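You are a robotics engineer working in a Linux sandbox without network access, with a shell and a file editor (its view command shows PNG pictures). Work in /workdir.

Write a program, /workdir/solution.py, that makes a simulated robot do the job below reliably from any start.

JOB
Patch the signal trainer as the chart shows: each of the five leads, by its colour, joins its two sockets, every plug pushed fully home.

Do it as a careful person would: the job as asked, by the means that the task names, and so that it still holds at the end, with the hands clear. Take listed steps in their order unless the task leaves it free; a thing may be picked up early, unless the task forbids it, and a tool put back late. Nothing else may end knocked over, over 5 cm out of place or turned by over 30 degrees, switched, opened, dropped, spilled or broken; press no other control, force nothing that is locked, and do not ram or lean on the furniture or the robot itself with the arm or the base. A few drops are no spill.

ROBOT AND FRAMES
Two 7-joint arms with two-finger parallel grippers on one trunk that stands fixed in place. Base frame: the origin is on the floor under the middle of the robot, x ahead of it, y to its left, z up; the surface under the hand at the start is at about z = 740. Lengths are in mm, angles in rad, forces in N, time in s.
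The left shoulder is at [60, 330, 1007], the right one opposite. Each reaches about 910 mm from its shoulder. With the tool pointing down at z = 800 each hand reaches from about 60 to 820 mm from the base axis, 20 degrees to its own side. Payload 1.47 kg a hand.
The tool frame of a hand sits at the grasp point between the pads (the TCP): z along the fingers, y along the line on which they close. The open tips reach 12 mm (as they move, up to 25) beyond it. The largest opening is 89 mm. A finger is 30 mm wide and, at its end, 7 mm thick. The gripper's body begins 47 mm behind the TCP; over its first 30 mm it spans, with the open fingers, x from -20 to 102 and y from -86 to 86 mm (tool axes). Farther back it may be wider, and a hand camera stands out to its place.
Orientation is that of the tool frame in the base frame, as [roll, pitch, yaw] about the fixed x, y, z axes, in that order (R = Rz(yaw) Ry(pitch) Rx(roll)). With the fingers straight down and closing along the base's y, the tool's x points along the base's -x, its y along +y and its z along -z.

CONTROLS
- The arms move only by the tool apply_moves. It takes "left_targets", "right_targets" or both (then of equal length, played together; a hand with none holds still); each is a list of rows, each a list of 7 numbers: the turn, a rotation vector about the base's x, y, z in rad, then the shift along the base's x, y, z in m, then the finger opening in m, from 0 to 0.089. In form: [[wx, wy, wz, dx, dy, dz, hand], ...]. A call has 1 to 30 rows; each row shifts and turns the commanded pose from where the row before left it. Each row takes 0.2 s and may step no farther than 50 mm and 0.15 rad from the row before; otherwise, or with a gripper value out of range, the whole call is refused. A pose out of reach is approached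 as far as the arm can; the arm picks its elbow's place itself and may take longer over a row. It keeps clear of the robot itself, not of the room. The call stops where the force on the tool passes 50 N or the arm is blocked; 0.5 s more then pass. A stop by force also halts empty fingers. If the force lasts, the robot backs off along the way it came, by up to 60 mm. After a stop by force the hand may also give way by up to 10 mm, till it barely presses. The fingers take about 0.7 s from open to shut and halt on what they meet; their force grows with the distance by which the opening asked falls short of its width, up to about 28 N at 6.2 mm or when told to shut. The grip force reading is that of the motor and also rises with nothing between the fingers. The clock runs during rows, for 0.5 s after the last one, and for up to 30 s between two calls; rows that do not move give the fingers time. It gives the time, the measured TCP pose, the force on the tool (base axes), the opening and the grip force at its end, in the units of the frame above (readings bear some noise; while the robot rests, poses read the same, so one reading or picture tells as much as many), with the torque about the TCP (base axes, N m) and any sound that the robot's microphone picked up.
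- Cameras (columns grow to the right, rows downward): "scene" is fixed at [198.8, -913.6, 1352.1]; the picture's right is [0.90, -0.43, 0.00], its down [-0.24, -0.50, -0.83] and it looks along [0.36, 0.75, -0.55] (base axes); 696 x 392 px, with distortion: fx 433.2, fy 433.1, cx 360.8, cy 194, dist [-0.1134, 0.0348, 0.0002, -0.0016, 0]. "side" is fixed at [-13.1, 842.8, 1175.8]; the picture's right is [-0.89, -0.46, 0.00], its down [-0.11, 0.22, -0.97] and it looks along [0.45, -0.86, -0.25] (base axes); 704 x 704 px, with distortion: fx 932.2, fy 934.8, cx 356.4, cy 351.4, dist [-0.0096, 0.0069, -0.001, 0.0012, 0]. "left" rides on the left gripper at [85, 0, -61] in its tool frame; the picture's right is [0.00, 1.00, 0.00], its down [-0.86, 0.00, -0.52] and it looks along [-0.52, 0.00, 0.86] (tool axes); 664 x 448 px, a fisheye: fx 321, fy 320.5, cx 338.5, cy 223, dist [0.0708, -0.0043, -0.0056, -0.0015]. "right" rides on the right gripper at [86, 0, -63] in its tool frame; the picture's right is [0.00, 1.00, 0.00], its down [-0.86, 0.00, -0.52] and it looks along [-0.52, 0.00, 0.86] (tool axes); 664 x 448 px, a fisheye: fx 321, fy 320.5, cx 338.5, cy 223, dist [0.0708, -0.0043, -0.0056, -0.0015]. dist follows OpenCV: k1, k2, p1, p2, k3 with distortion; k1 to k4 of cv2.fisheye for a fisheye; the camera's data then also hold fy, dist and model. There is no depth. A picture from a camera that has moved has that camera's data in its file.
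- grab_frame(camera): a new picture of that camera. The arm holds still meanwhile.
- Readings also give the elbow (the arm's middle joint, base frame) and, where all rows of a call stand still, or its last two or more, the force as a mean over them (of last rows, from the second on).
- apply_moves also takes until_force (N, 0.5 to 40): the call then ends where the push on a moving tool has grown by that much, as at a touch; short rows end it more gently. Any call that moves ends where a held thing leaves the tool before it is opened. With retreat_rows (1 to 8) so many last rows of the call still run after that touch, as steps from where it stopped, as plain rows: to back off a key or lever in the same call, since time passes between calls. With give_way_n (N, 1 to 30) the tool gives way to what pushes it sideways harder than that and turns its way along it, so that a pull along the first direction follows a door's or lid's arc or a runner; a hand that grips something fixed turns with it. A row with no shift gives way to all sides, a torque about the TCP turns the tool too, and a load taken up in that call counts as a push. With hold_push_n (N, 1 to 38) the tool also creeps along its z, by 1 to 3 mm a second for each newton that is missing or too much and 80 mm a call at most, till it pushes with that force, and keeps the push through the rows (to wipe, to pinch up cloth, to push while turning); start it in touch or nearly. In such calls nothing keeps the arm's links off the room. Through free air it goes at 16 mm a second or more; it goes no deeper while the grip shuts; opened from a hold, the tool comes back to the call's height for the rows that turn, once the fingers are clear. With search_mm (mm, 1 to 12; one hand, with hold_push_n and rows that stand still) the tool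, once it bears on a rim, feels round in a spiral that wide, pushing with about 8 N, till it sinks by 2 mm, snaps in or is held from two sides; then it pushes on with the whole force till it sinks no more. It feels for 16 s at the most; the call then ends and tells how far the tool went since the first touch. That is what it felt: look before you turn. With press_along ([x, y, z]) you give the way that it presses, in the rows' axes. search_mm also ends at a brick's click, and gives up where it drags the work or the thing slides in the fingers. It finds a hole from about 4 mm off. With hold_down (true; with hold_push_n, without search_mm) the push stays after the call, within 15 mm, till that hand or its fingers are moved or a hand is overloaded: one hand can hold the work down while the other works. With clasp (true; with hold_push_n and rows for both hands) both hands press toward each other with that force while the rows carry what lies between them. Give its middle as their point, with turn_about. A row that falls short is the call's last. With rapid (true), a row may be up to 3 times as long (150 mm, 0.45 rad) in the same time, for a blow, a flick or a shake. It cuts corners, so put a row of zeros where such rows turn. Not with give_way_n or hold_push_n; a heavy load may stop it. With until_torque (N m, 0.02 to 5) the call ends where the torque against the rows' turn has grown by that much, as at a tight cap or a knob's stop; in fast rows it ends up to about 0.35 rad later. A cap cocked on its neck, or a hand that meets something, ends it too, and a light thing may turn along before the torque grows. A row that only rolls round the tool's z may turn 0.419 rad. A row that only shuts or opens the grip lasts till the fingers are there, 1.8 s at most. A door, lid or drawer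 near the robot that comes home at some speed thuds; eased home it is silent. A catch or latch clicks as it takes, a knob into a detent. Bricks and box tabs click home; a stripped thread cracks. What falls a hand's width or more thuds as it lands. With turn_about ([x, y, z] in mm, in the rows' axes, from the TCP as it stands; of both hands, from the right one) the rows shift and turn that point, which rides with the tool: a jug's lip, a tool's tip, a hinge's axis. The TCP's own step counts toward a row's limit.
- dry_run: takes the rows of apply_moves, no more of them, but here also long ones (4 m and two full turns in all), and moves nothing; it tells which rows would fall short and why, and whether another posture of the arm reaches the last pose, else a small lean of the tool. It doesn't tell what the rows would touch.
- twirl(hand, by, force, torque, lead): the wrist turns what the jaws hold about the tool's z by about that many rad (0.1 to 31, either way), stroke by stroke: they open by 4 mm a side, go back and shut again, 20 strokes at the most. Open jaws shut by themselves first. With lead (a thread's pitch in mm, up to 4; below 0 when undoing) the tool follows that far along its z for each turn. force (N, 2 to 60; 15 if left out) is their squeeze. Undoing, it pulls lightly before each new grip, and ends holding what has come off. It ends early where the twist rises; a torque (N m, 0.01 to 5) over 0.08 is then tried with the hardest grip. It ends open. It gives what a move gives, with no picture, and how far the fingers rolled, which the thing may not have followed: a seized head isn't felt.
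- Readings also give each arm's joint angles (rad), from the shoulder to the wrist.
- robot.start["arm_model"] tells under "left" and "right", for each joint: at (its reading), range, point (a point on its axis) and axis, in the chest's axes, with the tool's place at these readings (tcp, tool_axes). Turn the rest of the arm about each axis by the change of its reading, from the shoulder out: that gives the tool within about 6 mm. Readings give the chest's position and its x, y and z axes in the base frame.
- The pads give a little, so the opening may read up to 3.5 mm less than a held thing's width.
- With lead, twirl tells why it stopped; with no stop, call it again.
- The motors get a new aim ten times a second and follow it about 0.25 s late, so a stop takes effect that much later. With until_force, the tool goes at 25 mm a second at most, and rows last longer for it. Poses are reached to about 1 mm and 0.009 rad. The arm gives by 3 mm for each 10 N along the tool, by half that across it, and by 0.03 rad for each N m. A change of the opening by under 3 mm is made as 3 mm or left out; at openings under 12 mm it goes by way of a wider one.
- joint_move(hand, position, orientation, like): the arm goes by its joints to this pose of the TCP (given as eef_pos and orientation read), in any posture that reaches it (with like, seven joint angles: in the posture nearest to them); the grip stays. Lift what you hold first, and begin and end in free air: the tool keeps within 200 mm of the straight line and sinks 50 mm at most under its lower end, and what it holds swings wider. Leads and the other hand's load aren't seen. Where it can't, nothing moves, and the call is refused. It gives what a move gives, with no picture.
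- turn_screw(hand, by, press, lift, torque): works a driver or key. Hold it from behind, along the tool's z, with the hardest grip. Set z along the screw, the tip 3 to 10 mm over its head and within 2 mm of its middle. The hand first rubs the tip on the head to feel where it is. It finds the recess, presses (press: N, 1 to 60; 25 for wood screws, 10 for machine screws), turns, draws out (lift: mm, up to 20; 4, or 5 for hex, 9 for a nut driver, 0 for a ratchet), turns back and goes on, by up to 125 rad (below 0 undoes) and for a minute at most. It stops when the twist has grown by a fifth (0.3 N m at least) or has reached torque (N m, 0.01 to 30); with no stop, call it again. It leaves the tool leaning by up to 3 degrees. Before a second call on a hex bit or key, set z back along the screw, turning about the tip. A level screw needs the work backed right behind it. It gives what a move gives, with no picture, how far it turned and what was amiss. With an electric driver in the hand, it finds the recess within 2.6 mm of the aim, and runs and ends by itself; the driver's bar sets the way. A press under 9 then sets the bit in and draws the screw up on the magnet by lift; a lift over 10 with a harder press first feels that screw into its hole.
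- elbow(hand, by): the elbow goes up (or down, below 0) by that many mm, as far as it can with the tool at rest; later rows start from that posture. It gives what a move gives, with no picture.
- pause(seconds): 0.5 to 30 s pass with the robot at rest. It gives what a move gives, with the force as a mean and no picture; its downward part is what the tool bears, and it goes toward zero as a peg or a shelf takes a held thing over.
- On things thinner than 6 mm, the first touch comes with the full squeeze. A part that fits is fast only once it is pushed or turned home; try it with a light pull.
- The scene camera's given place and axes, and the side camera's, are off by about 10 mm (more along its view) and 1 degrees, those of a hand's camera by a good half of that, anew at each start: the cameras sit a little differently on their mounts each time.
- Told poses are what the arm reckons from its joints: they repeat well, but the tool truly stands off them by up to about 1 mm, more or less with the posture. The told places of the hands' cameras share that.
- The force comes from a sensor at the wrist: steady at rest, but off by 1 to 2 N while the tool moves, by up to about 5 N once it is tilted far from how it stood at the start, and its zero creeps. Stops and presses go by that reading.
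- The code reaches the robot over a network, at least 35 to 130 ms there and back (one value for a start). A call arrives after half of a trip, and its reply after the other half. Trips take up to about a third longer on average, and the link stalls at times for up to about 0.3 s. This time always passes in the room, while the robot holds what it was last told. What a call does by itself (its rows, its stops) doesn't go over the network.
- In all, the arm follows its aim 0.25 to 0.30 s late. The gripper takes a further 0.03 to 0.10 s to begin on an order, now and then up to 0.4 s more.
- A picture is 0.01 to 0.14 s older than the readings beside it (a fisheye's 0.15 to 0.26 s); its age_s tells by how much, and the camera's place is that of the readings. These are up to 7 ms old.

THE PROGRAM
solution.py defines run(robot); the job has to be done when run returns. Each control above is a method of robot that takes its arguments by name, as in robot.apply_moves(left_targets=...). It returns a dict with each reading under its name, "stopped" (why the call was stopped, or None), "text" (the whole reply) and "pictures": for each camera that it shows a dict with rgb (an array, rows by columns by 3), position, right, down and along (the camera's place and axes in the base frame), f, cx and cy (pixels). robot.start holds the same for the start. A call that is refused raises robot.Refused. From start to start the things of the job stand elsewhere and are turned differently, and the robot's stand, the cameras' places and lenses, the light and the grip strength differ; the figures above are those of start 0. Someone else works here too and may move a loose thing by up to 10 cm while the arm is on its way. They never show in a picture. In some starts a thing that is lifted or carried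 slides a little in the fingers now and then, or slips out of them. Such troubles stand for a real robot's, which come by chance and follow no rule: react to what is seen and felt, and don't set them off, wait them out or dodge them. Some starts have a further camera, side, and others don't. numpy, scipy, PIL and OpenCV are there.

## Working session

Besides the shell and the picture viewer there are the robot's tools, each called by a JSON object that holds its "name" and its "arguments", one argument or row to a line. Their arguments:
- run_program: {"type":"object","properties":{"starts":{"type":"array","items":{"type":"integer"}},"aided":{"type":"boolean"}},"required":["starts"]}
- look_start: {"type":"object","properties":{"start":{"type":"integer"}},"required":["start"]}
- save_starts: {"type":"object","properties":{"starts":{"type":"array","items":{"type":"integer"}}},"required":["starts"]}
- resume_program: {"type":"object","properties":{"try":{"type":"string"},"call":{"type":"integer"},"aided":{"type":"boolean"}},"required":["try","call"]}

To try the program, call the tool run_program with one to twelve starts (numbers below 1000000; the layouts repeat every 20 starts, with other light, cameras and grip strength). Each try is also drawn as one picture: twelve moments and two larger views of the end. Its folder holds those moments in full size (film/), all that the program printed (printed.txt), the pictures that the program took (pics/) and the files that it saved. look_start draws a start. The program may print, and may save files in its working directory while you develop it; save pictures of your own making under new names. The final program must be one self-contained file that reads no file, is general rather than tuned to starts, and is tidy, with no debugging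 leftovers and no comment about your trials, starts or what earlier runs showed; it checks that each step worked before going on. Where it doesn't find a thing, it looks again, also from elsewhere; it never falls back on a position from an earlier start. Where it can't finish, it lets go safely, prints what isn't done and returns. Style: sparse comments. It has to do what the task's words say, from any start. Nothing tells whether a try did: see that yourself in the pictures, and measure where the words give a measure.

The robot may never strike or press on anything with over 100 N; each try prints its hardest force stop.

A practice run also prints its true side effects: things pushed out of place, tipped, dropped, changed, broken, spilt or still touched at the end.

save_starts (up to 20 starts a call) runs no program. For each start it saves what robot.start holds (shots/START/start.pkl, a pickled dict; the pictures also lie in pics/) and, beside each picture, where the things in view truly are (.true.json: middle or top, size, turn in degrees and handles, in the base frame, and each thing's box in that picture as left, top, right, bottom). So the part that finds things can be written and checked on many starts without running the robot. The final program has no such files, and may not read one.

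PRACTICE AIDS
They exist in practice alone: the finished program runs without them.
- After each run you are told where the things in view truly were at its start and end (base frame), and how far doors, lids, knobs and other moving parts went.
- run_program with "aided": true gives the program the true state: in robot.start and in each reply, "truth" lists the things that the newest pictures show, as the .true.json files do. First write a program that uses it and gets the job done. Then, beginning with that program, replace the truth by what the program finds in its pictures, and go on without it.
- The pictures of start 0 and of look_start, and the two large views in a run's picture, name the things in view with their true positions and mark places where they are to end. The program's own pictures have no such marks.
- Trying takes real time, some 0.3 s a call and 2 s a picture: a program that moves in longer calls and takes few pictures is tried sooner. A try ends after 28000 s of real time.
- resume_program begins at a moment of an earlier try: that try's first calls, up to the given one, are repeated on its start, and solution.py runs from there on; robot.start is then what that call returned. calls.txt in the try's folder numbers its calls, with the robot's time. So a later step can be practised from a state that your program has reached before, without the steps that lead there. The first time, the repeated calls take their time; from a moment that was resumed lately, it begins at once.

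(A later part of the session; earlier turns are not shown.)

```bash
cd /workdir; cat dev/head.py
```

```text
"""Patches the signal trainer with the right arm, guided by the camera on its hand."""
import contextlib
import itertools

import cv2
import numpy as np
from scipy import ndimage
from scipy.optimize import least_squares
from scipy.spatial.transform import Rotation

# Sockets are counted from the left of the panel.
RINGS = 'red red blue yellow yellow yellow green red blue green white white'.split()
CHART = {'red': (1, 7), 'blue': (2, 8), 'yellow': (4, 5), 'green': (6, 9), 'white': (10, 11)}
# Hue, its tolerance and full saturation.
HUES = {'red': (0, 16, 0.62), 'yellow': (46, 14, 0.58), 'green': (130, 35, 0.38), 'blue': (220, 25, 0.52)}

TABLE = 740.0
SOCKET_Z = TABLE + 46
SOCKET_PITCH = 35.0
TRAINER = np.array([110.0, 444.0, 110.0])
PLUG_HALF = 7.0
PLUG_FACE = 12.7
PLUG_TIP = 29.0
PIN_LENGTH = PLUG_TIP - PLUG_FACE
LEAD_SPAN = 370.0
FINGERTIP = 25.1
TRAVEL_Z = TABLE + 145
SHOULDER = np.array([60.0, -330.0, 1007.0])
UP = np.array([0.0, 0.0, 1.0])
DEG = np.pi / 180
PROUD = 3.25
MOST_TRIES = 30


# ---------------------------------------------------------------- geometry

def unit(v):
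    return v / np.linalg.norm(v, axis=-1, keepdims=True)


def wrap(angle):
    return (angle + np.pi) % (2 * np.pi) - np.pi


def heading(yaw):
    return np.array([np.cos(yaw), np.sin(yaw), 0.0])


def bearing(v):
    return np.arctan2(v[1], v[0])


def at_height(point, z):
    return np.array([point[0], point[1], z])


def ramp(x, low, high):
    return np.clip((x - low) / (high - low), 0, 1)


def lattice(*ranges):
    return np.array(list(itertools.product(*ranges)), float)


def tool_axes(yaw, pitch=0.0, roll=0.0):
    """Fingers down and the camera looking toward yaw; pitch leans the hand back, roll to its right."""
    return Rotation.from_euler('ZXY', [yaw, roll, -pitch]).as_matrix() @ np.diag([-1.0, 1.0, -1.0])


def nose_down(angle):
    return Rotation.from_euler('y', angle).as_matrix()


def tipped(points, angle, slide):
    """Points of a plug that is tipped over its front edge and slid along the table."""
    edge = np.array([12.5, 0, -PLUG_HALF])
    return (np.asarray(points) - edge) @ nose_down(angle).T + edge + [slide, 0, 0]


def section(x, half, corner):
    """Outline of a rounded square across a plug's axis."""
    quarter, step = np.divmod(np.arange(12), 3)
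    middle, angle = (quarter * 90 + 45) * DEG, (quarter * 90 + step * 45) * DEG
    inner = (half - corner) * np.sqrt(2)
    return np.stack([np.full(12, x), inner * np.cos(middle) + corner * np.cos(angle),
                     inner * np.sin(middle) + corner * np.sin(angle)], 1)


BODY = np.vstack([section(12.5, 7.1, 3.3), section(-12.5, 7.1, 3.3)])
SLEEVE = np.vstack([section(-12.5, 4.6, 4.6), section(-26, 2.7, 2.7)])
PIN = np.vstack([section(12.5, 2, 2), section(PLUG_TIP, 2, 2)])
TAIL = np.vstack([section(-26, 3, 3), section(-34, 7, 7)])


class Box:
    def __init__(self, middle, axes, size):
        self.middle, self.axes, self.half = middle, axes, np.array(size) / 2

    def gap(self, points):
        beyond = np.abs((points - self.middle) @ self.axes) - self.half
        return (np.linalg.norm(beyond.clip(0), axis=-1) + beyond.max(-1).clip(None, 0)).min()


class Plug:
    """A plug's body; its x axis points along the pin."""

    def __init__(self, colour, at, yaw):
        self.colour, self.at, self.yaw = colour, np.array(at, float), wrap(yaw)
        self.axes = np.stack([heading(yaw), heading(yaw + np.pi / 2), UP], 1)
        self.score, self.view = 0.0, None

    def place(self, points):
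        return self.at + np.asarray(points, float) @ self.axes.T

    def box(self):
        return Box(self.place([-3, 0, 0]), self.axes, [34, 14, 14])


class Panel:
    def __init__(self, middle, yaw):
        self.middle, self.yaw = np.array(middle, float), yaw
        self.inward, self.left = heading(yaw), heading(yaw + np.pi / 2)
        self.sockets = self.middle + np.outer(5.5 - np.arange(12), self.left) * SOCKET_PITCH

    def point(self, along, before, z):
        return at_height(self.middle + along * self.left - before * self.inward, z)

    def before(self, points):
        return (self.middle - points) @ self.inward

    def along(self, points):
        return (points - self.middle) @ self.left

    def box(self):
        middle = self.point(0, -TRAINER[0] / 2, TABLE + TRAINER[2] / 2)
        return Box(middle, np.stack([self.inward, self.left, UP], 1), TRAINER)

    def seated(self, k, proud=0.0):
        return Plug(RINGS[k], at_height(self.sockets[k] - (PLUG_FACE + proud) * self.inward, SOCKET_Z), self.yaw)


# ---------------------------------------------------------------- vision

class View:
    """A picture of a hand's fisheye camera; mount corrects the told pose of the camera."""

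    def __init__(self, picture, mount):
        self.rgb = picture['rgb']
        self.told_at = np.array(picture['position'], float)
        self.told_axes = np.array([picture[k] for k in ('right', 'down', 'along')], float).T
        self.focal = np.array([picture['f'], picture['fy']], float)
        self.centre = np.array([picture['cx'], picture['cy']], float)
        self.lens = [*picture['dist'][::-1], 1.0]
        self.set_mount(mount)
        self.balance()
        self.cache = {}

    def set_mount(self, mount):
        self.at = self.told_at + self.told_axes @ mount[:3]
        self.axes = self.told_axes @ Rotation.from_rotvec(mount[3:]).as_matrix()

    def balance(self):
        """Takes the grey table as the reference for colour and brightness."""
        image = cv2.GaussianBlur(self.rgb.astype(np.float32), (0, 0), 0.6) + 1
        rows, columns = np.mgrid[0:image.shape[0]:6, 0:image.shape[1]:6]
        steep = self.rays(np.dstack([columns, rows]))[..., 2]
        below = image[rows, columns][steep < np.quantile(steep, 0.6)]
        grey = below[below.min(1) > 0.65 * below.max(1)]
        grey = grey[grey[:, 1] > 0.6 * np.quantile(grey[:, 1], 0.8)]
        warmth = grey[:, 0] / grey[:, 2]
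        table = grey[warmth < np.quantile(warmth, 0.3) * 1.03]
        cast = np.median(table / table[:, 1:2], 0) * np.median(table[:, 1])
        self.image = image / cast.astype(np.float32)
        self.hsv = cv2.cvtColor(self.image, cv2.COLOR_RGB2HSV)

    def project(self, points):
        p = (np.asarray(points, float) - self.at) @ self.axes
        radius = np.hypot(p[..., 0], p[..., 1]) + 1e-9
        angle = np.minimum(np.arctan2(radius, p[..., 2]), 1.4)
        stretch = angle * np.polyval(self.lens, angle ** 2) / radius
        return p[..., :2] * stretch[..., None] * self.focal + self.centre

    def rays(self, pixels):
        q = (np.asarray(pixels, float) - self.centre) / self.focal
        angle = radius = np.linalg.norm(q, axis=-1, keepdims=True) + 1e-9
        for _ in range(8):
            angle = radius / np.polyval(self.lens, angle ** 2)
        return np.concatenate([q / radius * np.sin(angle), np.cos(angle)], -1) @ self.axes.T

    def on_plane(self, pixels, point, normal=UP):
        rays = self.rays(pixels)
        return self.at + rays * (((point - self.at) @ normal) / (rays @ normal))[..., None]

    def scale(self, point):
        return self.focal[0] / np.linalg.norm(point - self.at)

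    def share(self, kind):
        """How much each pixel looks like a lead of this colour, or like the bare 'table'."""
        if kind not in self.cache:
            self.cache[kind] = self.classify(kind).astype(np.float32)
        return self.cache[kind]

    def whole(self, colour):
        """A lead's share, bridged where the cords of other leads lie on it."""
        if (colour, 'whole') not in self.cache:
            over = cv2.dilate(np.max([self.share(c) for c in HUES if c != colour], 0), np.ones((5, 5))) > 0.3
            disc = cv2.getStructuringElement(cv2.MORPH_ELLIPSE, (17, 17))
            bridged = cv2.morphologyEx(self.share(colour), cv2.MORPH_CLOSE, disc)
            self.cache[colour, 'whole'] = np.where(over, bridged, self.share(colour))
        return self.cache[colour, 'whole']

    def classify(self, kind):
        hue, saturation, value = np.moveaxis(self.hsv, 2, 0)
        if kind in HUES:
            middle, span, full = HUES[kind]
            off = np.abs((hue - middle + 180) % 360 - 180)
            return ramp(off, 1.3 * span, 0.8 * span) * ramp(saturation / full, 0.4, 1) * ramp(value, 0.1, 0.22)
        smooth = cv2.GaussianBlur(self.image, (0, 0), 0.8)
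        warmth = np.log(smooth[..., 0] / smooth[..., 2])
        plain = (saturation < 0.1) & (value > 0.65)
        if kind == 'table':
            return plain & (np.abs(warmth) < 0.05) & (self.share('white') < 0.5)
        shrink = min(1.0, (self.at[2] - TABLE) / self.focal[0] / 2)
        ground = np.where(plain, value * 100, 100).clip(0, 255).astype(np.uint8)
        ground = cv2.medianBlur(cv2.resize(ground, None, fx=shrink, fy=shrink, interpolation=cv2.INTER_AREA), 25)
        lighter = value * 100 / cv2.resize(ground, value.shape[::-1]) - 1
        return ramp(lighter / 0.3 + warmth.clip(None, 0.1) / 0.08, 0.3, 1.1) * ramp(saturation, 0.2, 0.15)

    def sample(self, image, points):
        pixels = self.project(points)
        values = ndimage.map_coordinates(image, pixels.reshape(-1, 2).T[::-1], order=1)
        return values.reshape(pixels.shape[:-1])

    def window(self, points, border=0.0, step=1):
        outline = self.project(points)
        low = np.maximum(outline.min(0) - border, 0).astype(int)
        high = np.maximum(np.minimum(outline.max(0) + border, self.rgb.shape[1::-1]).astype(int), low)
        return np.mgrid[low[0]:high[0]:step, low[1]:high[1]:step].reshape(2, -1).T

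    def outside(self, points, pixels):
        """Distance of the pixels from the outline of a convex body, below 0 inside it."""
        hull = cv2.convexHull(self.project(points).astype(np.float32))[:, 0].astype(float)
        normals = unit((np.roll(hull, -1, 0) - hull)[:, ::-1] * [1, -1] + 1e-9)
        return (pixels @ normals.T - (hull * normals).sum(1)).max(1)

    def dark_spots(self, sigma):
        if sigma not in self.cache:
            level = np.log(self.hsv[..., 2] + 0.18)
            xx, yy, xy = (ndimage.gaussian_filter(level, sigma, order=o) for o in ((0, 2), (2, 0), (1, 1)))
            spot = np.sqrt((xx * yy - xy * xy).clip(0)) * sigma ** 2 * (xx > 0)
            y, x = np.add(np.nonzero(((spot == ndimage.maximum_filter(spot, 7)) & (spot > 0.06))[2:-2, 2:-2]), 2)
            shift = [(a - b) / (2 * (a + b - 2 * spot[y, x]))
                     for a, b in ((spot[y, x - 1], spot[y, x + 1]), (spot[y - 1, x], spot[y + 1, x]))]
            self.cache[sigma] = np.stack([x + shift[0], y + shift[1]], 1), spot[y, x]
        return self.cache[sigma]


def find_panel(view):
    """The row of coloured rings as (panel, {socket: pixel}), or None."""
    pixels, colours = [], []
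    for colour in HUES:
        _, _, stats, centres = cv2.connectedComponentsWithStats((view.share(colour) > 0.3).astype(np.uint8))
        for (_, _, width, height, area), centre in zip(stats[1:], centres[1:]):
            if area > 8 and max(width, height) < 50:
                pixels.append(centre)
                colours.append(colour)
    if len(pixels) < 6:
        return None
    spots = view.on_plane(pixels, SOCKET_Z * UP)[:, :2]
    same = np.array(colours)[:, None] == np.array(RINGS)
    pairs = np.argwhere(same)
    best, found = 5.0, None
    for i, a in pairs:
        for j, b in pairs[pairs[:, 1] > a + 2]:
            step = (spots[j] - spots[i]) / (b - a)
            if abs(np.hypot(*step) / SOCKET_PITCH - 1) > 0.15 or step[1] > -0.6 * SOCKET_PITCH:
                continue
            row = spots[i] + np.outer(np.arange(12) - a, step)
            gaps = np.linalg.norm(spots[:, None] - row, axis=2) + 99 * ~same
            score = (1 - (gaps.min(0) / 7) ** 2).clip(0).sum()
            if score > best:
                seen = {k: pixels[gaps[:, k].argmin()] for k in range(12) if gaps[:, k].min() < 6}
                best, found = score, (Panel([*row.mean(0), SOCKET_Z], np.arctan2(step[0], -step[1])), seen)
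    return found


def find_holes(view, panel, sockets, reach):
    """{socket: pixel} for the holes that show within reach (mm) of where the panel has them."""
    seen = {}
    for k in sockets:
        scale = view.scale(panel.sockets[k])
        spots, strength = view.dark_spots(round(2 * max(1.2, 1.35 * scale)) / 2)
        near = np.linalg.norm(spots - view.project(panel.sockets[k]), axis=1) < reach * scale
        if near.any():
            seen[k] = spots[near][strength[near].argmax()]
    return seen


def label_view(view, panel, k, spare=0):
    """The print over socket k as if seen from straight ahead, a pixel to the millimetre."""
    across, up = np.arange(-19 - spare, 20 + spare), np.arange(11 - spare, 41 + spare)
    points = panel.sockets[k] + across[:, None] * panel.left + up[:, None, None] * UP
    return cv2.GaussianBlur(view.sample(view.hsv[..., 2], points), (0, 0), 1.2)


def learn_labels(views, panel):
    """{socket: its label} from the sharpest view in which nothing hides it."""
    labels = {}
    for k, socket in enumerate(panel.sockets):
        for view in sorted(views, key=lambda v: v.scale(socket) * unit(socket - v.at) @ panel.inward):
            label = label_view(view, panel, k)
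            darkest, dark, light = np.quantile(label, [0, 0.25, 0.9])
            if light > 0.4 and dark > 0.7 * light and 0.25 * light < darkest < 0.85 * light:
                labels[k] = label
    return labels


def find_labels(view, panel, labels):
    """{socket: pixel} as told by the labels, which no plug hides."""
    seen, spare = {}, 14
    for k, label in labels.items():
        score = cv2.matchTemplate(label_view(view, panel, k, spare), label, cv2.TM_CCOEFF_NORMED)
        _, best, _, place = cv2.minMaxLoc(cv2.resize(score, None, fx=5, fy=5, interpolation=cv2.INTER_CUBIC))
        across, up = (np.array(place) - 2) / 5 - spare
        if best > 0.8 and max(abs(across), abs(up)) < spare - 1:
            seen[k] = view.project(panel.sockets[k] + across * panel.left + up * UP)
    return seen


def hole_errors(view, panel, seen):
    return (view.project(panel.sockets[list(seen)]) - np.reshape(list(seen.values()), (-1, 2))).ravel()


def fit_mount(sightings, mount, panel):
    """The camera's mount and the panel's pose from the sockets seen in several views, and the misfit."""
    def misfit(x):
        errors = [x[:3] / 20, x[3:6] / 0.03]
        for view, seen in sightings:
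            view.set_mount(x[:6])
            errors.append(hole_errors(view, Panel(x[6:9], x[9]), seen))
        return np.concatenate(errors)

    x = least_squares(misfit, np.r_[mount, panel.middle, panel.yaw], loss='soft_l1', f_scale=0.7, x_scale='jac').x
    return x[:6], Panel(x[6:9], x[9]), np.quantile(np.abs(misfit(x)[6:]), 0.8)


def fit_panel(view, panel, seen):
    """The panel, slid on the table to match these holes."""
    def slid(x):
        return Panel(panel.middle + [x[0], x[1], 0], panel.yaw + x[2] / 200)

    def misfit(x):
        return np.r_[hole_errors(view, slid(x), seen), x / 10]

    return slid(least_squares(misfit, np.zeros(3), loss='cauchy', f_scale=1.0).x)


def follow_panel(view, panel, filled):
    """The panel where its rings and plugs show clearly better than at its known place, or None."""
    glow = {c: cv2.GaussianBlur(cv2.dilate(view.share(c), np.ones((5, 5))), (0, 0), 2) for c in HUES}

    def match(trial, shifts):
        marks = [trial.seated(k).at if k in filled else trial.sockets[k] for k in range(10)]
        return sum(view.sample(glow[colour], mark + shifts) for colour, mark in zip(RINGS, marks))

    present = match(panel, np.zeros((1, 3)))[0]
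    shifts, yaws = lattice(np.arange(-120, 121, 3), np.arange(-120, 121, 3), [0]), panel.yaw + np.arange(-25, 26) * DEG
    scores = np.array([match(Panel(panel.middle, yaw), shifts) for yaw in yaws])
    i, j = np.unravel_index(scores.argmax(), scores.shape)
    return Panel(panel.middle + shifts[j], yaws[i]) if scores[i, j] > max(3.5, present + 1.5) else None


def margin(view, plug, pixels):
    return np.minimum(view.outside(plug.place(BODY), pixels), view.outside(plug.place(SLEEVE), pixels))


def patch(view, plug, reach):
    """The pixels on and around a plug, but for those where its pin and cord may be."""
    scale = view.scale(plug.at)
    pixels = view.window(plug.place(np.vstack([BODY, SLEEVE])), reach * scale, max(1, int(0.8 * scale)))
    distance = margin(view, plug, pixels)
    around = (distance < reach * scale) & (view.outside(plug.place(TAIL), pixels) > 0)
    if plug.colour == 'white':
        around &= view.outside(plug.place(PIN), pixels) > scale
    return pixels[around | (distance < 0)]


def rate(view, plug):
    pixels = patch(view, plug, 3.5)
    seen, distance = view.whole(plug.colour)[pixels[:, 1], pixels[:, 0]], margin(view, plug, pixels)
    inner, outer = seen[distance < -0.5], seen[distance > 0.5]
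    return inner.mean() - outer.mean() if min(len(inner), len(outer)) > 10 else 0.0


def refine(view, plug):
    """Slides and turns a level plug until its outline fits the picture."""
    for blur in (1.5, 0.5):
        pixels = patch(view, plug, 5)
        if len(pixels) < 30:
            return plug
        seen, soft = view.whole(plug.colour)[pixels[:, 1], pixels[:, 0]], max(1, blur * view.scale(plug.at))

        def moved(x):
            return Plug(plug.colour, plug.at + [x[0] - 10, x[1] - 10, 0], plug.yaw + (x[2] - 10) / 20)

        def misfit(x):
            return 0.5 - 0.5 * np.tanh(margin(view, moved(x), pixels) / soft) - seen

        plug = moved(least_squares(misfit, np.full(3, 10.0), diff_step=0.01, max_nfev=8, xtol=1e-3, ftol=1e-3).x)
    plug.score, plug.view = rate(view, plug), view
    return plug


def cord_from(view, colour, at, yaw, spread):
    """How clearly a cord runs on from a point, about in this direction, and its own direction."""
    yaws = yaw + np.linspace(-spread, spread, 25)
    points = at + np.array([heading(a) for a in yaws])[:, None] * np.arange(7, 24, 2)[:, None]
    match = view.sample(view.share(colour), points).mean(1)
    return match.max(), yaws[match.argmax()]


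def trace_cord(view, plug, length):
    """Pieces of a plug's cord, 10 mm apart and each pointing back toward the plug."""
    at, yaw = view.on_plane(view.project(plug.place([-26, 0, 0])), (TABLE + 3) * UP), plug.yaw + np.pi
    pieces = []
    while 10 * len(pieces) < length:
        match, yaw = cord_from(view, plug.colour, at, yaw, 0.8)
        if match < 0.3:
            break
        at = at + 10 * heading(yaw)
        pieces.append(Plug(plug.colour, at_height(at, TABLE + PLUG_HALF), yaw + np.pi))
    return pieces


def find_plugs(view, colour, centre, radius, panel, seated):
    """The plugs of a colour that lie on the table, the best match first."""
    steps = np.arange(-radius, radius, 1.5)
    grid = np.stack(np.meshgrid(centre[0] + steps, centre[1] + steps, [TABLE + PLUG_HALF]), -1)[:, :, 0]
    flat = view.sample(view.whole(colour), grid)
    mass = ndimage.gaussian_filter(flat, 3)
    blob = mass - ndimage.gaussian_filter(flat, 12)
    peaks = (mass == ndimage.maximum_filter(mass, 13)) & (mass > 0.5) & (blob > 0.25) & (panel.before(grid) > -40)
    around = np.array([22 * heading(a) for a in np.arange(24) * 15 * DEG])
    found = []
    for seed in grid[peaks][np.argsort(-blob[peaks])][:10]:
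        pixel = view.project(seed)[None]
        if (panel.box().gap(seed) < 2 or view.sample(view.share('table'), seed + around).mean() < 0.15
                or any(margin(view, plug, pixel) < 2 for plug in seated if plug.colour == colour)):
            continue
        guess = max((Plug(colour, seed, yaw) for yaw in np.arange(8) * np.pi / 8), key=lambda p: rate(view, p))
        both = [refine(view, Plug(colour, seed, guess.yaw + flip)) for flip in (0, np.pi)]
        for plug in both:
            plug.score += 0.25 * (cord_from(view, colour, plug.place([-26, 0, -3]), plug.yaw + np.pi, 1.2)[0] - 1)
        plug = max(both, key=lambda p: p.score)
        if plug.score > 0.5:
            found.append(plug)
    found.sort(key=lambda p: -p.score)
    return [p for i, p in enumerate(found) if all(np.linalg.norm(p.at - q.at) > 12 for q in found[:i])]


def standing_proud(view, panel, k):
    """How far the plug in socket k is from home, or None where none shows there."""
    # The ring has the plug's own colour, so only the plug's rear tells where it stands.
    home = panel.seated(k)
    rear, ring = home.place(np.vstack([section(2, 10, 4), section(-38, 10, 4)])), home.place(section(PLUG_FACE, 10, 10))
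    pixels = view.window(rear)
    pixels = pixels[(view.outside(rear, pixels) < 0) & (view.outside(ring, pixels) > 0)]
    seen = view.share(home.colour)[pixels[:, 1], pixels[:, 0]]
    if seen.sum() < 30:
        return None
    trials = lattice(np.arange(-4, 16, 0.5), np.arange(-2, 3))
    plugs = [Plug(home.colour, home.place([-proud, aside, 0]), home.yaw) for proud, aside in trials]
    scores = [np.corrcoef(ramp(margin(view, plug, pixels), 1, -1), seen)[0, 1] for plug in plugs]
    return trials[np.argmax(scores), 0] if max(scores) > 0.6 else None


def skyline(roll):
    """Points on a rolled plug's front top edge and on its rear bottom edge beside the sleeve."""
    rim = Rotation.from_euler('x', roll).apply(section(0, 7.1, 3.3))
    _, across, up = np.array(sorted(rim[rim[:, 2] > 0], key=lambda p: p[1])).T
    top, heel = ([[12.5, y, np.interp(y, across, up)] for y in np.r_[ys, np.negative(ys)]]
                 for ys in ((2.5, 3.8), (4.4, 5.2, 6.0)))
    return np.vstack([top, np.negative(heel)])


def find_droop(view, at, axes, rolls):
    """(angle, slide) of a held plug whose outline is clearly nose down from the pose expected, else zeros."""
    trials = lattice(np.arange(-8, 23, 2) * DEG, np.arange(-4, 4.1, 0.5))
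    light, outlines = np.log(view.image.min(2) + 0.15), np.array([skyline(roll) for roll in rolls])
    edges = at + np.array([tipped(outlines, *trial) for trial in trials]) @ axes.T
    outward = 0.9 * np.sign(outlines[..., 2:]) * axes[:, 2]
    steps = view.sample(light, edges + outward) - view.sample(light, edges - outward)
    scores = steps.clip(-0.3, 0.4).mean(2).max(1) - 0.004 * np.abs(trials[:, 1])
    return trials[scores.argmax()] if scores.max() > scores[trials[:, 0] < 5 * DEG].max() + 0.05 else (0.0, 0.0)
```

```bash
cd /workdir; cat dev/body.py | head -330
```

```text
# ---------------------------------------------------------------- motion

class Arm:
    def __init__(self, robot, side):
        self.robot, self.side, self.snapped, self.wary = robot, side, False, False
        self.note(robot.start)
        self.opening, self.mount = min(self.width, 89.0), np.zeros(6)

    def note(self, reply):
        self.stopped, self.settled = reply['stopped'], False
        self.snapped |= 'snap' in reply['text']
        self.at = np.array(reply[self.side + '_eef_pos'])
        self.angles = list(reply[self.side + '_orientation'])
        self.axes = Rotation.from_euler('xyz', self.angles).as_matrix()
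        self.joints = np.array(reply[self.side + '_joint angles'])
        self.elbow = np.array(reply[self.side + '_elbow'])
        self.width = reply[self.side + '_grip_width']
        self.force = np.array(reply.get(self.side + '_mean force', reply[self.side + '_wrist_force']))

    def holding(self):
        return self.opening == 0 and self.width > 11

    def row(self, turn=(0, 0, 0), shift=(0, 0, 0)):
        return [*map(float, turn), *(float(s) / 1000 for s in shift), float(self.opening) / 1000]

    def play(self, rows, **options):
        """Tells whether all rows ran without a stop."""
        for i in range(0, len(rows), 30):
            self.note(self.robot.apply_moves(**{self.side + '_targets': rows[i:i + 30]}, **options))
            if self.stopped:
                return False
        self.settled = rows[-2:] == [self.row()] * 2
        return True

    def shift(self, by, step=40.0, rest=1, **options):
        count = max(1, int(np.ceil(np.linalg.norm(by) / step)))
        return self.play([self.row(shift=by / count)] * count + [self.row()] * rest, **options)

    def carry(self, rows):
        """Stops and gives way where a cord draws tight or something is in the way."""
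        if self.play(rows, until_force=6):
            return True
        if np.linalg.norm(self.force) > 2.5:
            self.shift(15 * unit(self.force), until_force=6)
        return False

    def move(self, at, axes, spin=0.0, rest=2):
        """Goes straight to a pose; spin says which way round the hand turns about the vertical."""
        self.wary = self.opening == 0 or at[2] < TABLE + 100 or self.wary and not self.is_up()
        spun = Rotation.from_rotvec(spin * UP)
        rest_turn = (spun.inv() * Rotation.from_matrix(axes @ self.axes.T)).as_rotvec()
        shift = at - self.at
        count = int(np.ceil(max(np.linalg.norm(shift) / 40, (abs(spin) + np.linalg.norm(rest_turn)) / 0.14, 1)))
        share = np.linspace(0, 1, count + 1)[:, None]
        path = Rotation.from_rotvec(share * spin * UP) * Rotation.from_rotvec(share * rest_turn)
        rows = [self.row(turn, shift / count) for turn in (path[1:] * path[:-1].inv()).as_rotvec()]
        go = self.carry if self.wary else self.play
        return go(rows + [self.row()] * rest) and self.is_near(at, axes, 4, 0.05)

    def is_up(self):
        return self.at[2] > TRAVEL_Z - 5

    def is_near(self, at, axes, distance, angle):
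        return np.linalg.norm(at - self.at) < distance and np.abs(axes - self.axes).max() < angle

    def spin_to(self, at, yaw):
        """The turn toward yaw that keeps the last joint within its range, which a swing of the elbow widens."""
        azimuth, swing = bearing(at - SHOULDER), (31 if self.joints[6] < 0 else 12) * DEG
        joint = wrap(np.pi + azimuth - yaw)
        if joint * self.joints[6] < 0 and abs(joint) > np.pi - swing:
            joint += 2 * np.pi * np.sign(self.joints[6])
        rough = self.joints[6] - joint + azimuth - bearing(self.at - self.elbow)
        return rough + wrap(yaw - bearing(-self.axes[:, 0]) - rough)

    def travel(self, at, axes):
        """Goes to a pose in free air, the other way round if the wrist runs out of turn."""
        for attempt in range(3):
            spin = self.spin_to(at, bearing(-axes[:, 0]))
            if attempt and abs(self.joints[6]) > 2.9 and spin * self.joints[6] < -0.1:
                spin -= 2 * np.pi * np.sign(spin)
            if self.move(at, axes, spin):
                return True
            if self.opening == 0 and not self.holding():
                break
        return False

    def rise(self, z=TRAVEL_Z):
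        """Backs off along the fingers."""
        for _ in range(2 if self.opening == 0 else 5):
            if self.at[2] < z - 5:
                self.move(self.at + self.axes[:, 2] * (z - self.at[2]) / self.axes[2, 2], self.axes, rest=0)

    def unwind(self):
        """The first and third joint can wind up against each other until one meets its stop."""
        if np.abs(self.joints[[0, 2]]).max() > 1.3:
            like = [0.0, 0.0, 0.0, 2.0, 0.0, 1.4, float(self.joints[6])]
            with contextlib.suppress(self.robot.Refused):
                self.note(self.robot.joint_move(hand=self.side, position=self.at.tolist(),
                                                orientation=self.angles, like=like))

    def grip(self, opening):
        self.opening = min(opening, 89.0)
        self.play([self.row()] * 3)

    def shut(self):
        """From wide open it goes in steps, since the tips sink as they close and may land on a plug."""
        for opening in [*np.arange(self.opening - 10, 26, -4), 0]:
            self.grip(opening)

    def look(self):
        if not self.settled:
            self.play([self.row()] * 2)
        return View(self.robot.grab_frame(camera=self.side)['pictures'][self.side], self.mount)


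class Grip:
    """A way to take a plug; only a square one holds it well enough to plug it in."""

    def __init__(self, plug, turn=0.0, lean=0.0, opening=24.0, back=8.0, lift=2.2, aside=0.0):
        self.plug, self.turn, self.opening = plug, turn, opening
        self.square = turn == 0 and abs(lean) < 9 * DEG
        # Leaning back keeps the gripper's body off the trainer's top edge.
        self.axes = tool_axes(plug.yaw + turn, 0 if turn else 4 * DEG, lean)
        sunk = (PLUG_HALF - lift - (opening / 2 + 7) * abs(np.sin(lean))) / np.cos(lean)
        self.at = plug.place([-back, aside, 0]) - (FINGERTIP - sunk) * self.axes[:, 2]
        self.above = self.at + self.axes[:, 2] * (TRAVEL_Z - self.at[2]) / self.axes[2, 2]

    def hand(self):
        """Points on the fingers, their knuckles, the gripper's body and the camera."""
        inner, across = self.opening / 2, np.linspace(-15, 15, 5)
        half = np.vstack([lattice(across, [inner, inner + 7], np.linspace(FINGERTIP, 10, 4)),
                          lattice(across, [inner, inner + 14], np.linspace(10, -25, 6)),
                          lattice(across, np.linspace(40, inner + 51, 6), [-47, -65, -85]),
                          lattice(np.linspace(-20, 102, 13), np.linspace(0, 40, 5), [-47, -65, -85])])
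        return self.at + np.vstack([half, half * [1, -1, 1]]) @ self.axes.T

    def gap(self, boxes):
        hand = self.hand()
        return min(box.gap(hand) for box in boxes)

    def cord_in_the_way(self, view):
        """Whether a cord lies where the fingers come down or close."""
        marks = lattice(np.arange(-16, 17), np.arange(-7.5 - self.opening / 2, self.opening / 2 + 8), [0])
        points, beside = at_height(self.at, TABLE + 2) + marks @ self.plug.axes.T, np.abs(marks[:, 1]) > 10
        shares = [view.sample(view.share(colour), points)[beside | (colour != self.plug.colour)] for colour in CHART]
        return (np.concatenate(shares) > 0.6).sum() > 10


def reachable(at, axes):
    wrist = at - 247 * axes[:, 2] - SHOULDER
    return np.hypot(np.hypot(*wrist[:2]) - 76, wrist[2]) < 640


def first_clear(grips, boxes):
    """The first grip within reach that keeps off the boxes, of which the first is the trainer."""
    return next((g for g in grips if g.gap(boxes[:1]) > 3 and g.gap(boxes) > 1 and reachable(g.at, g.axes)), None)


# ---------------------------------------------------------------- the job

class Job:
    def __init__(self, robot):
        self.robot, self.arm = robot, Arm(robot, 'right')
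        self.panel = self.labels = self.overview = None
        self.filled, self.home = set(), set()
        self.lying, self.queue = [], []
        self.mistaken, self.barred, self.pinched = [], [], []
        self.tries = dict.fromkeys(CHART, 0)

    # ---- looking

    def facing(self, turn=0.0, pitch=0.0, roll=0.0):
        """The hand toward the panel, turned and rolled toward the side where the wrist has room."""
        side = np.sign(self.arm.joints[6])
        return tool_axes(self.panel.yaw + side * turn * DEG, pitch * DEG, side * roll * DEG)

    def look_from(self, at, pitch=0.0):
        arm = self.arm
        arm.rise()
        arm.travel(at, tool_axes(bearing(at - SHOULDER) + np.sign(arm.joints[6]) * 12 * DEG, pitch * DEG))
        return arm.look()

    def spot_panel(self):
        found = find_panel(self.arm.look())
        for x, y in ((400, -280), (450, -120), (420, -450), (300, -280)):
            found = found or find_panel(self.look_from(np.array([x, y, TABLE + 320])))
        self.panel = found and found[0]
        return bool(found)

    def calibrate(self):
        """Finds the panel and the camera's true mount from five views of the sockets."""
        if not self.spot_panel():
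            return False
        arm, side, sightings = self.arm, np.sign(self.arm.joints[6]), []
        poses = ((-60, 130, 220, 25, 0, 0), (-100, 90, 120, 25, 20, 0), (-20, 90, 120, 25, 15, 20),
                 (-20, 90, 120, 35, 0, -20), (-170, 120, 160, 80, 0, 0))
        for along, before, z, *angles in poses:
            arm.move(self.panel.point(side * along, before, TABLE + z), self.facing(*angles), rest=3)
            view = arm.look()
            found = find_panel(view)
            if found:
                sightings.append((view, found[1]))
        if len(sightings) < 4:
            return False
        mount, panel, _ = fit_mount(sightings, arm.mount, self.panel)
        sightings = [(view, find_holes(view, panel, range(12), 2)) for view, _ in sightings]
        mount, panel, misfit = fit_mount(sightings, mount, panel)
        if misfit > 0.7 or sum(len(seen) for _, seen in sightings) < 30:
            return False
        arm.mount, self.panel = mount, panel
        self.labels = learn_labels([view for view, _ in sightings], panel)
        return True

    def track_panel(self, view):
        """Corrects the panel's pose by its labels and empty sockets; returns those that were seen."""
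        seen = find_labels(view, self.panel, self.labels)
        if len(seen) >= 3:
            self.panel = fit_panel(view, self.panel, seen)
            seen = find_labels(view, self.panel, self.labels)
        seen.update(find_holes(view, self.panel, set(range(12)) - self.filled, 2.5 if len(seen) >= 3 else 4))
        self.panel = fit_panel(view, self.panel, seen)
        return seen

    def shifted(self, view):
        """The panel at its new place if the trainer was shifted, else None."""
        in_place = len(find_labels(view, self.panel, self.labels)) >= 3
        return None if in_place else follow_panel(view, self.panel, self.filled)

    def seated(self):
        return [self.panel.seated(k) for k in self.filled]

    def missing(self, colour):
        return [k for k in CHART[colour] if k not in self.filled]

    def plausible(self, plug):
        def apart(others):
            return [np.linalg.norm(p.at - plug.at) for p in others if p.colour == plug.colour]

        return all(d < LEAD_SPAN + 20 for d in apart(self.seated())) and sum(d < 15 for d in apart(self.mistaken)) < 2

    def survey(self):
        """Finds the loose plugs, from further places while some are missing."""
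        found = []
        for i, (along, before, z) in enumerate(((0, 125, 300), (170, 150, 220), (-170, 150, 220), (0, 260, 200))):
            view = self.look_from(self.panel.point(along, before, TABLE + z), -15)
            if i == 0:
                self.arm.unwind()
                self.overview = view
            self.panel = self.shifted(view) or self.panel
            self.track_panel(view)
            for colour in filter(self.missing, CHART):
                found += find_plugs(view, colour, self.panel.point(0, 170, 0), 400, self.panel, self.seated())
            self.lying = []
            for plug in sorted(filter(self.plausible, found), key=lambda p: -p.score):
                gaps = [np.linalg.norm(p.at - plug.at) for p in self.lying if p.colour == plug.colour]
                if len(gaps) < len(self.missing(plug.colour)) and all(gap > 15 for gap in gaps):
                    self.lying.append(plug)
            if sum(p.score > 0.65 for p in self.lying) == 10 - len(self.filled):
                break

    # ---- planning

    def shuts_in(self, colour):
        """Whether finishing this lead would lay its loop over another lead's loose plug near the panel."""
        left, right = (self.panel.along(self.panel.sockets[k]) for k in CHART[colour])
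        return len(self.missing(colour)) == 1 and any(
            p.colour != colour and self.panel.before(p.at) < 100 and right - 45 < self.panel.along(p.at) < left + 80
            for p in self.lying)

    def choose(self):
        """The next plug and its socket; the leads take turns as they first lay, from the panel outward."""
        def order(colour):
            return self.tries[colour] // 5, self.shuts_in(colour), len(self.missing(colour)), self.queue.index(colour)

        for plug in sorted(self.lying, key=lambda p: self.panel.before(p.at)):
            if plug.colour not in self.queue:
                self.queue.append(plug.colour)
        colour = min({p.colour for p in self.lying}, key=order)
        # The wrist turns the right-hand plug the short way; that one goes first, so the loose end isn't twisted.
        plug = min((p for p in self.lying if p.colour == colour), key=lambda p: self.panel.along(p.at))
        return plug, max(self.missing(colour))

    def others(self, plug):
        return [p for p in self.lying + self.seated() if np.linalg.norm(p.at - plug.at) > 9]

    def other_end(self, plug):
        return next((p.at for p in self.others(plug) if p.colour == plug.colour), None)

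    def obstacles(self, plug):
        return [self.panel.box()] + [p.box() for p in self.others(plug)]

    def plan(self, plug):
        """The best grip on a plug that clears the trainer and the other plugs, or None."""
        away = np.sign(plug.axes[:, 1] @ self.panel.inward) * DEG
        grips = [Grip(plug, lean=lean * away, opening=opening, lift=2.2 - lean / 10)
                 for lean in (0, 4, 8) for opening in (24, 20)]
        grips = [grip for grip in grips if not grip.cord_in_the_way(plug.view)]
        grips += [Grip(plug, turn, 0, opening, back, 4.8)
                  for turn, back in ((0, 8), (np.pi, 4)) for opening in (24, 20)]
        grips += [Grip(plug, 0, lean * away, 22, 2, 1.1) for lean in (12, 16, 20)]
        grips += [Grip(plug, turn * DEG, 0, 54, 6, 10.5, -np.sign(turn) * aside)
                  for aside in (0, 6, 12, 16) for turn in (90, -90, 80, -80, 100, -100)]
        return first_clear(grips, self.obstacles(plug))

    def free_spot(self, grip):
        """A bare place close by where the plug can be taken squarely, if possible not beyond a plugged-in cord."""
        def roomy(spot):
            # Its cord may swivel the plug once it is let go.
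            grips = [Grip(Plug(spot.colour, spot.at, spot.yaw + swivel * DEG)) for swivel in (-30, 0, 30)]
            return all(g.gap(boxes) > 8 for g in grips + [Grip(spot, grip.turn)])

        plug = grip.plug
        view, end, boxes = self.overview, self.other_end(plug), self.obstacles(plug)
        bare = np.maximum(view.share('table'), cv2.dilate(view.share(plug.colour), np.ones((5, 5))))
        footprint = lattice(np.arange(-32, 33, 2), np.arange(-21, 22, 1.5), [-PLUG_HALF])
        shifts = lattice(np.arange(-200, 201, 8), np.arange(-200, 201, 8), [0])
        ways, costs = plug.at + shifts[:, None] * np.linspace(0.15, 1, 100)[:, None], np.linalg.norm(shifts, axis=1)
        for colour in {p.colour for p in self.seated()} - {plug.colour}:
            costs += 100 * (view.sample(view.share(colour), ways).max(1) > 0.5)
        turns = np.arange(-180, 180, 30)
        for option in np.argsort(np.hypot(costs[:, None], 0.8 * turns), None):
            i, j = divmod(option, len(turns))
            spot = Plug(plug.colour, plug.at + shifts[i], plug.yaw + turns[j] * DEG)
            inside = 75 < self.panel.before(spot.at) < 250 and self.panel.along(spot.at) > -200
            if (inside and (end is None or np.linalg.norm(spot.at - end) < LEAD_SPAN - 40)
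                    and all(np.linalg.norm(spot.at - at) > 50 for at in self.barred)
                    and view.sample(bare, spot.place(footprint)).mean() > 0.995 and roomy(spot)):
                return spot
        return Plug(plug.colour, self.panel.point(0, 200, TABLE + PLUG_HALF), self.panel.yaw)
```

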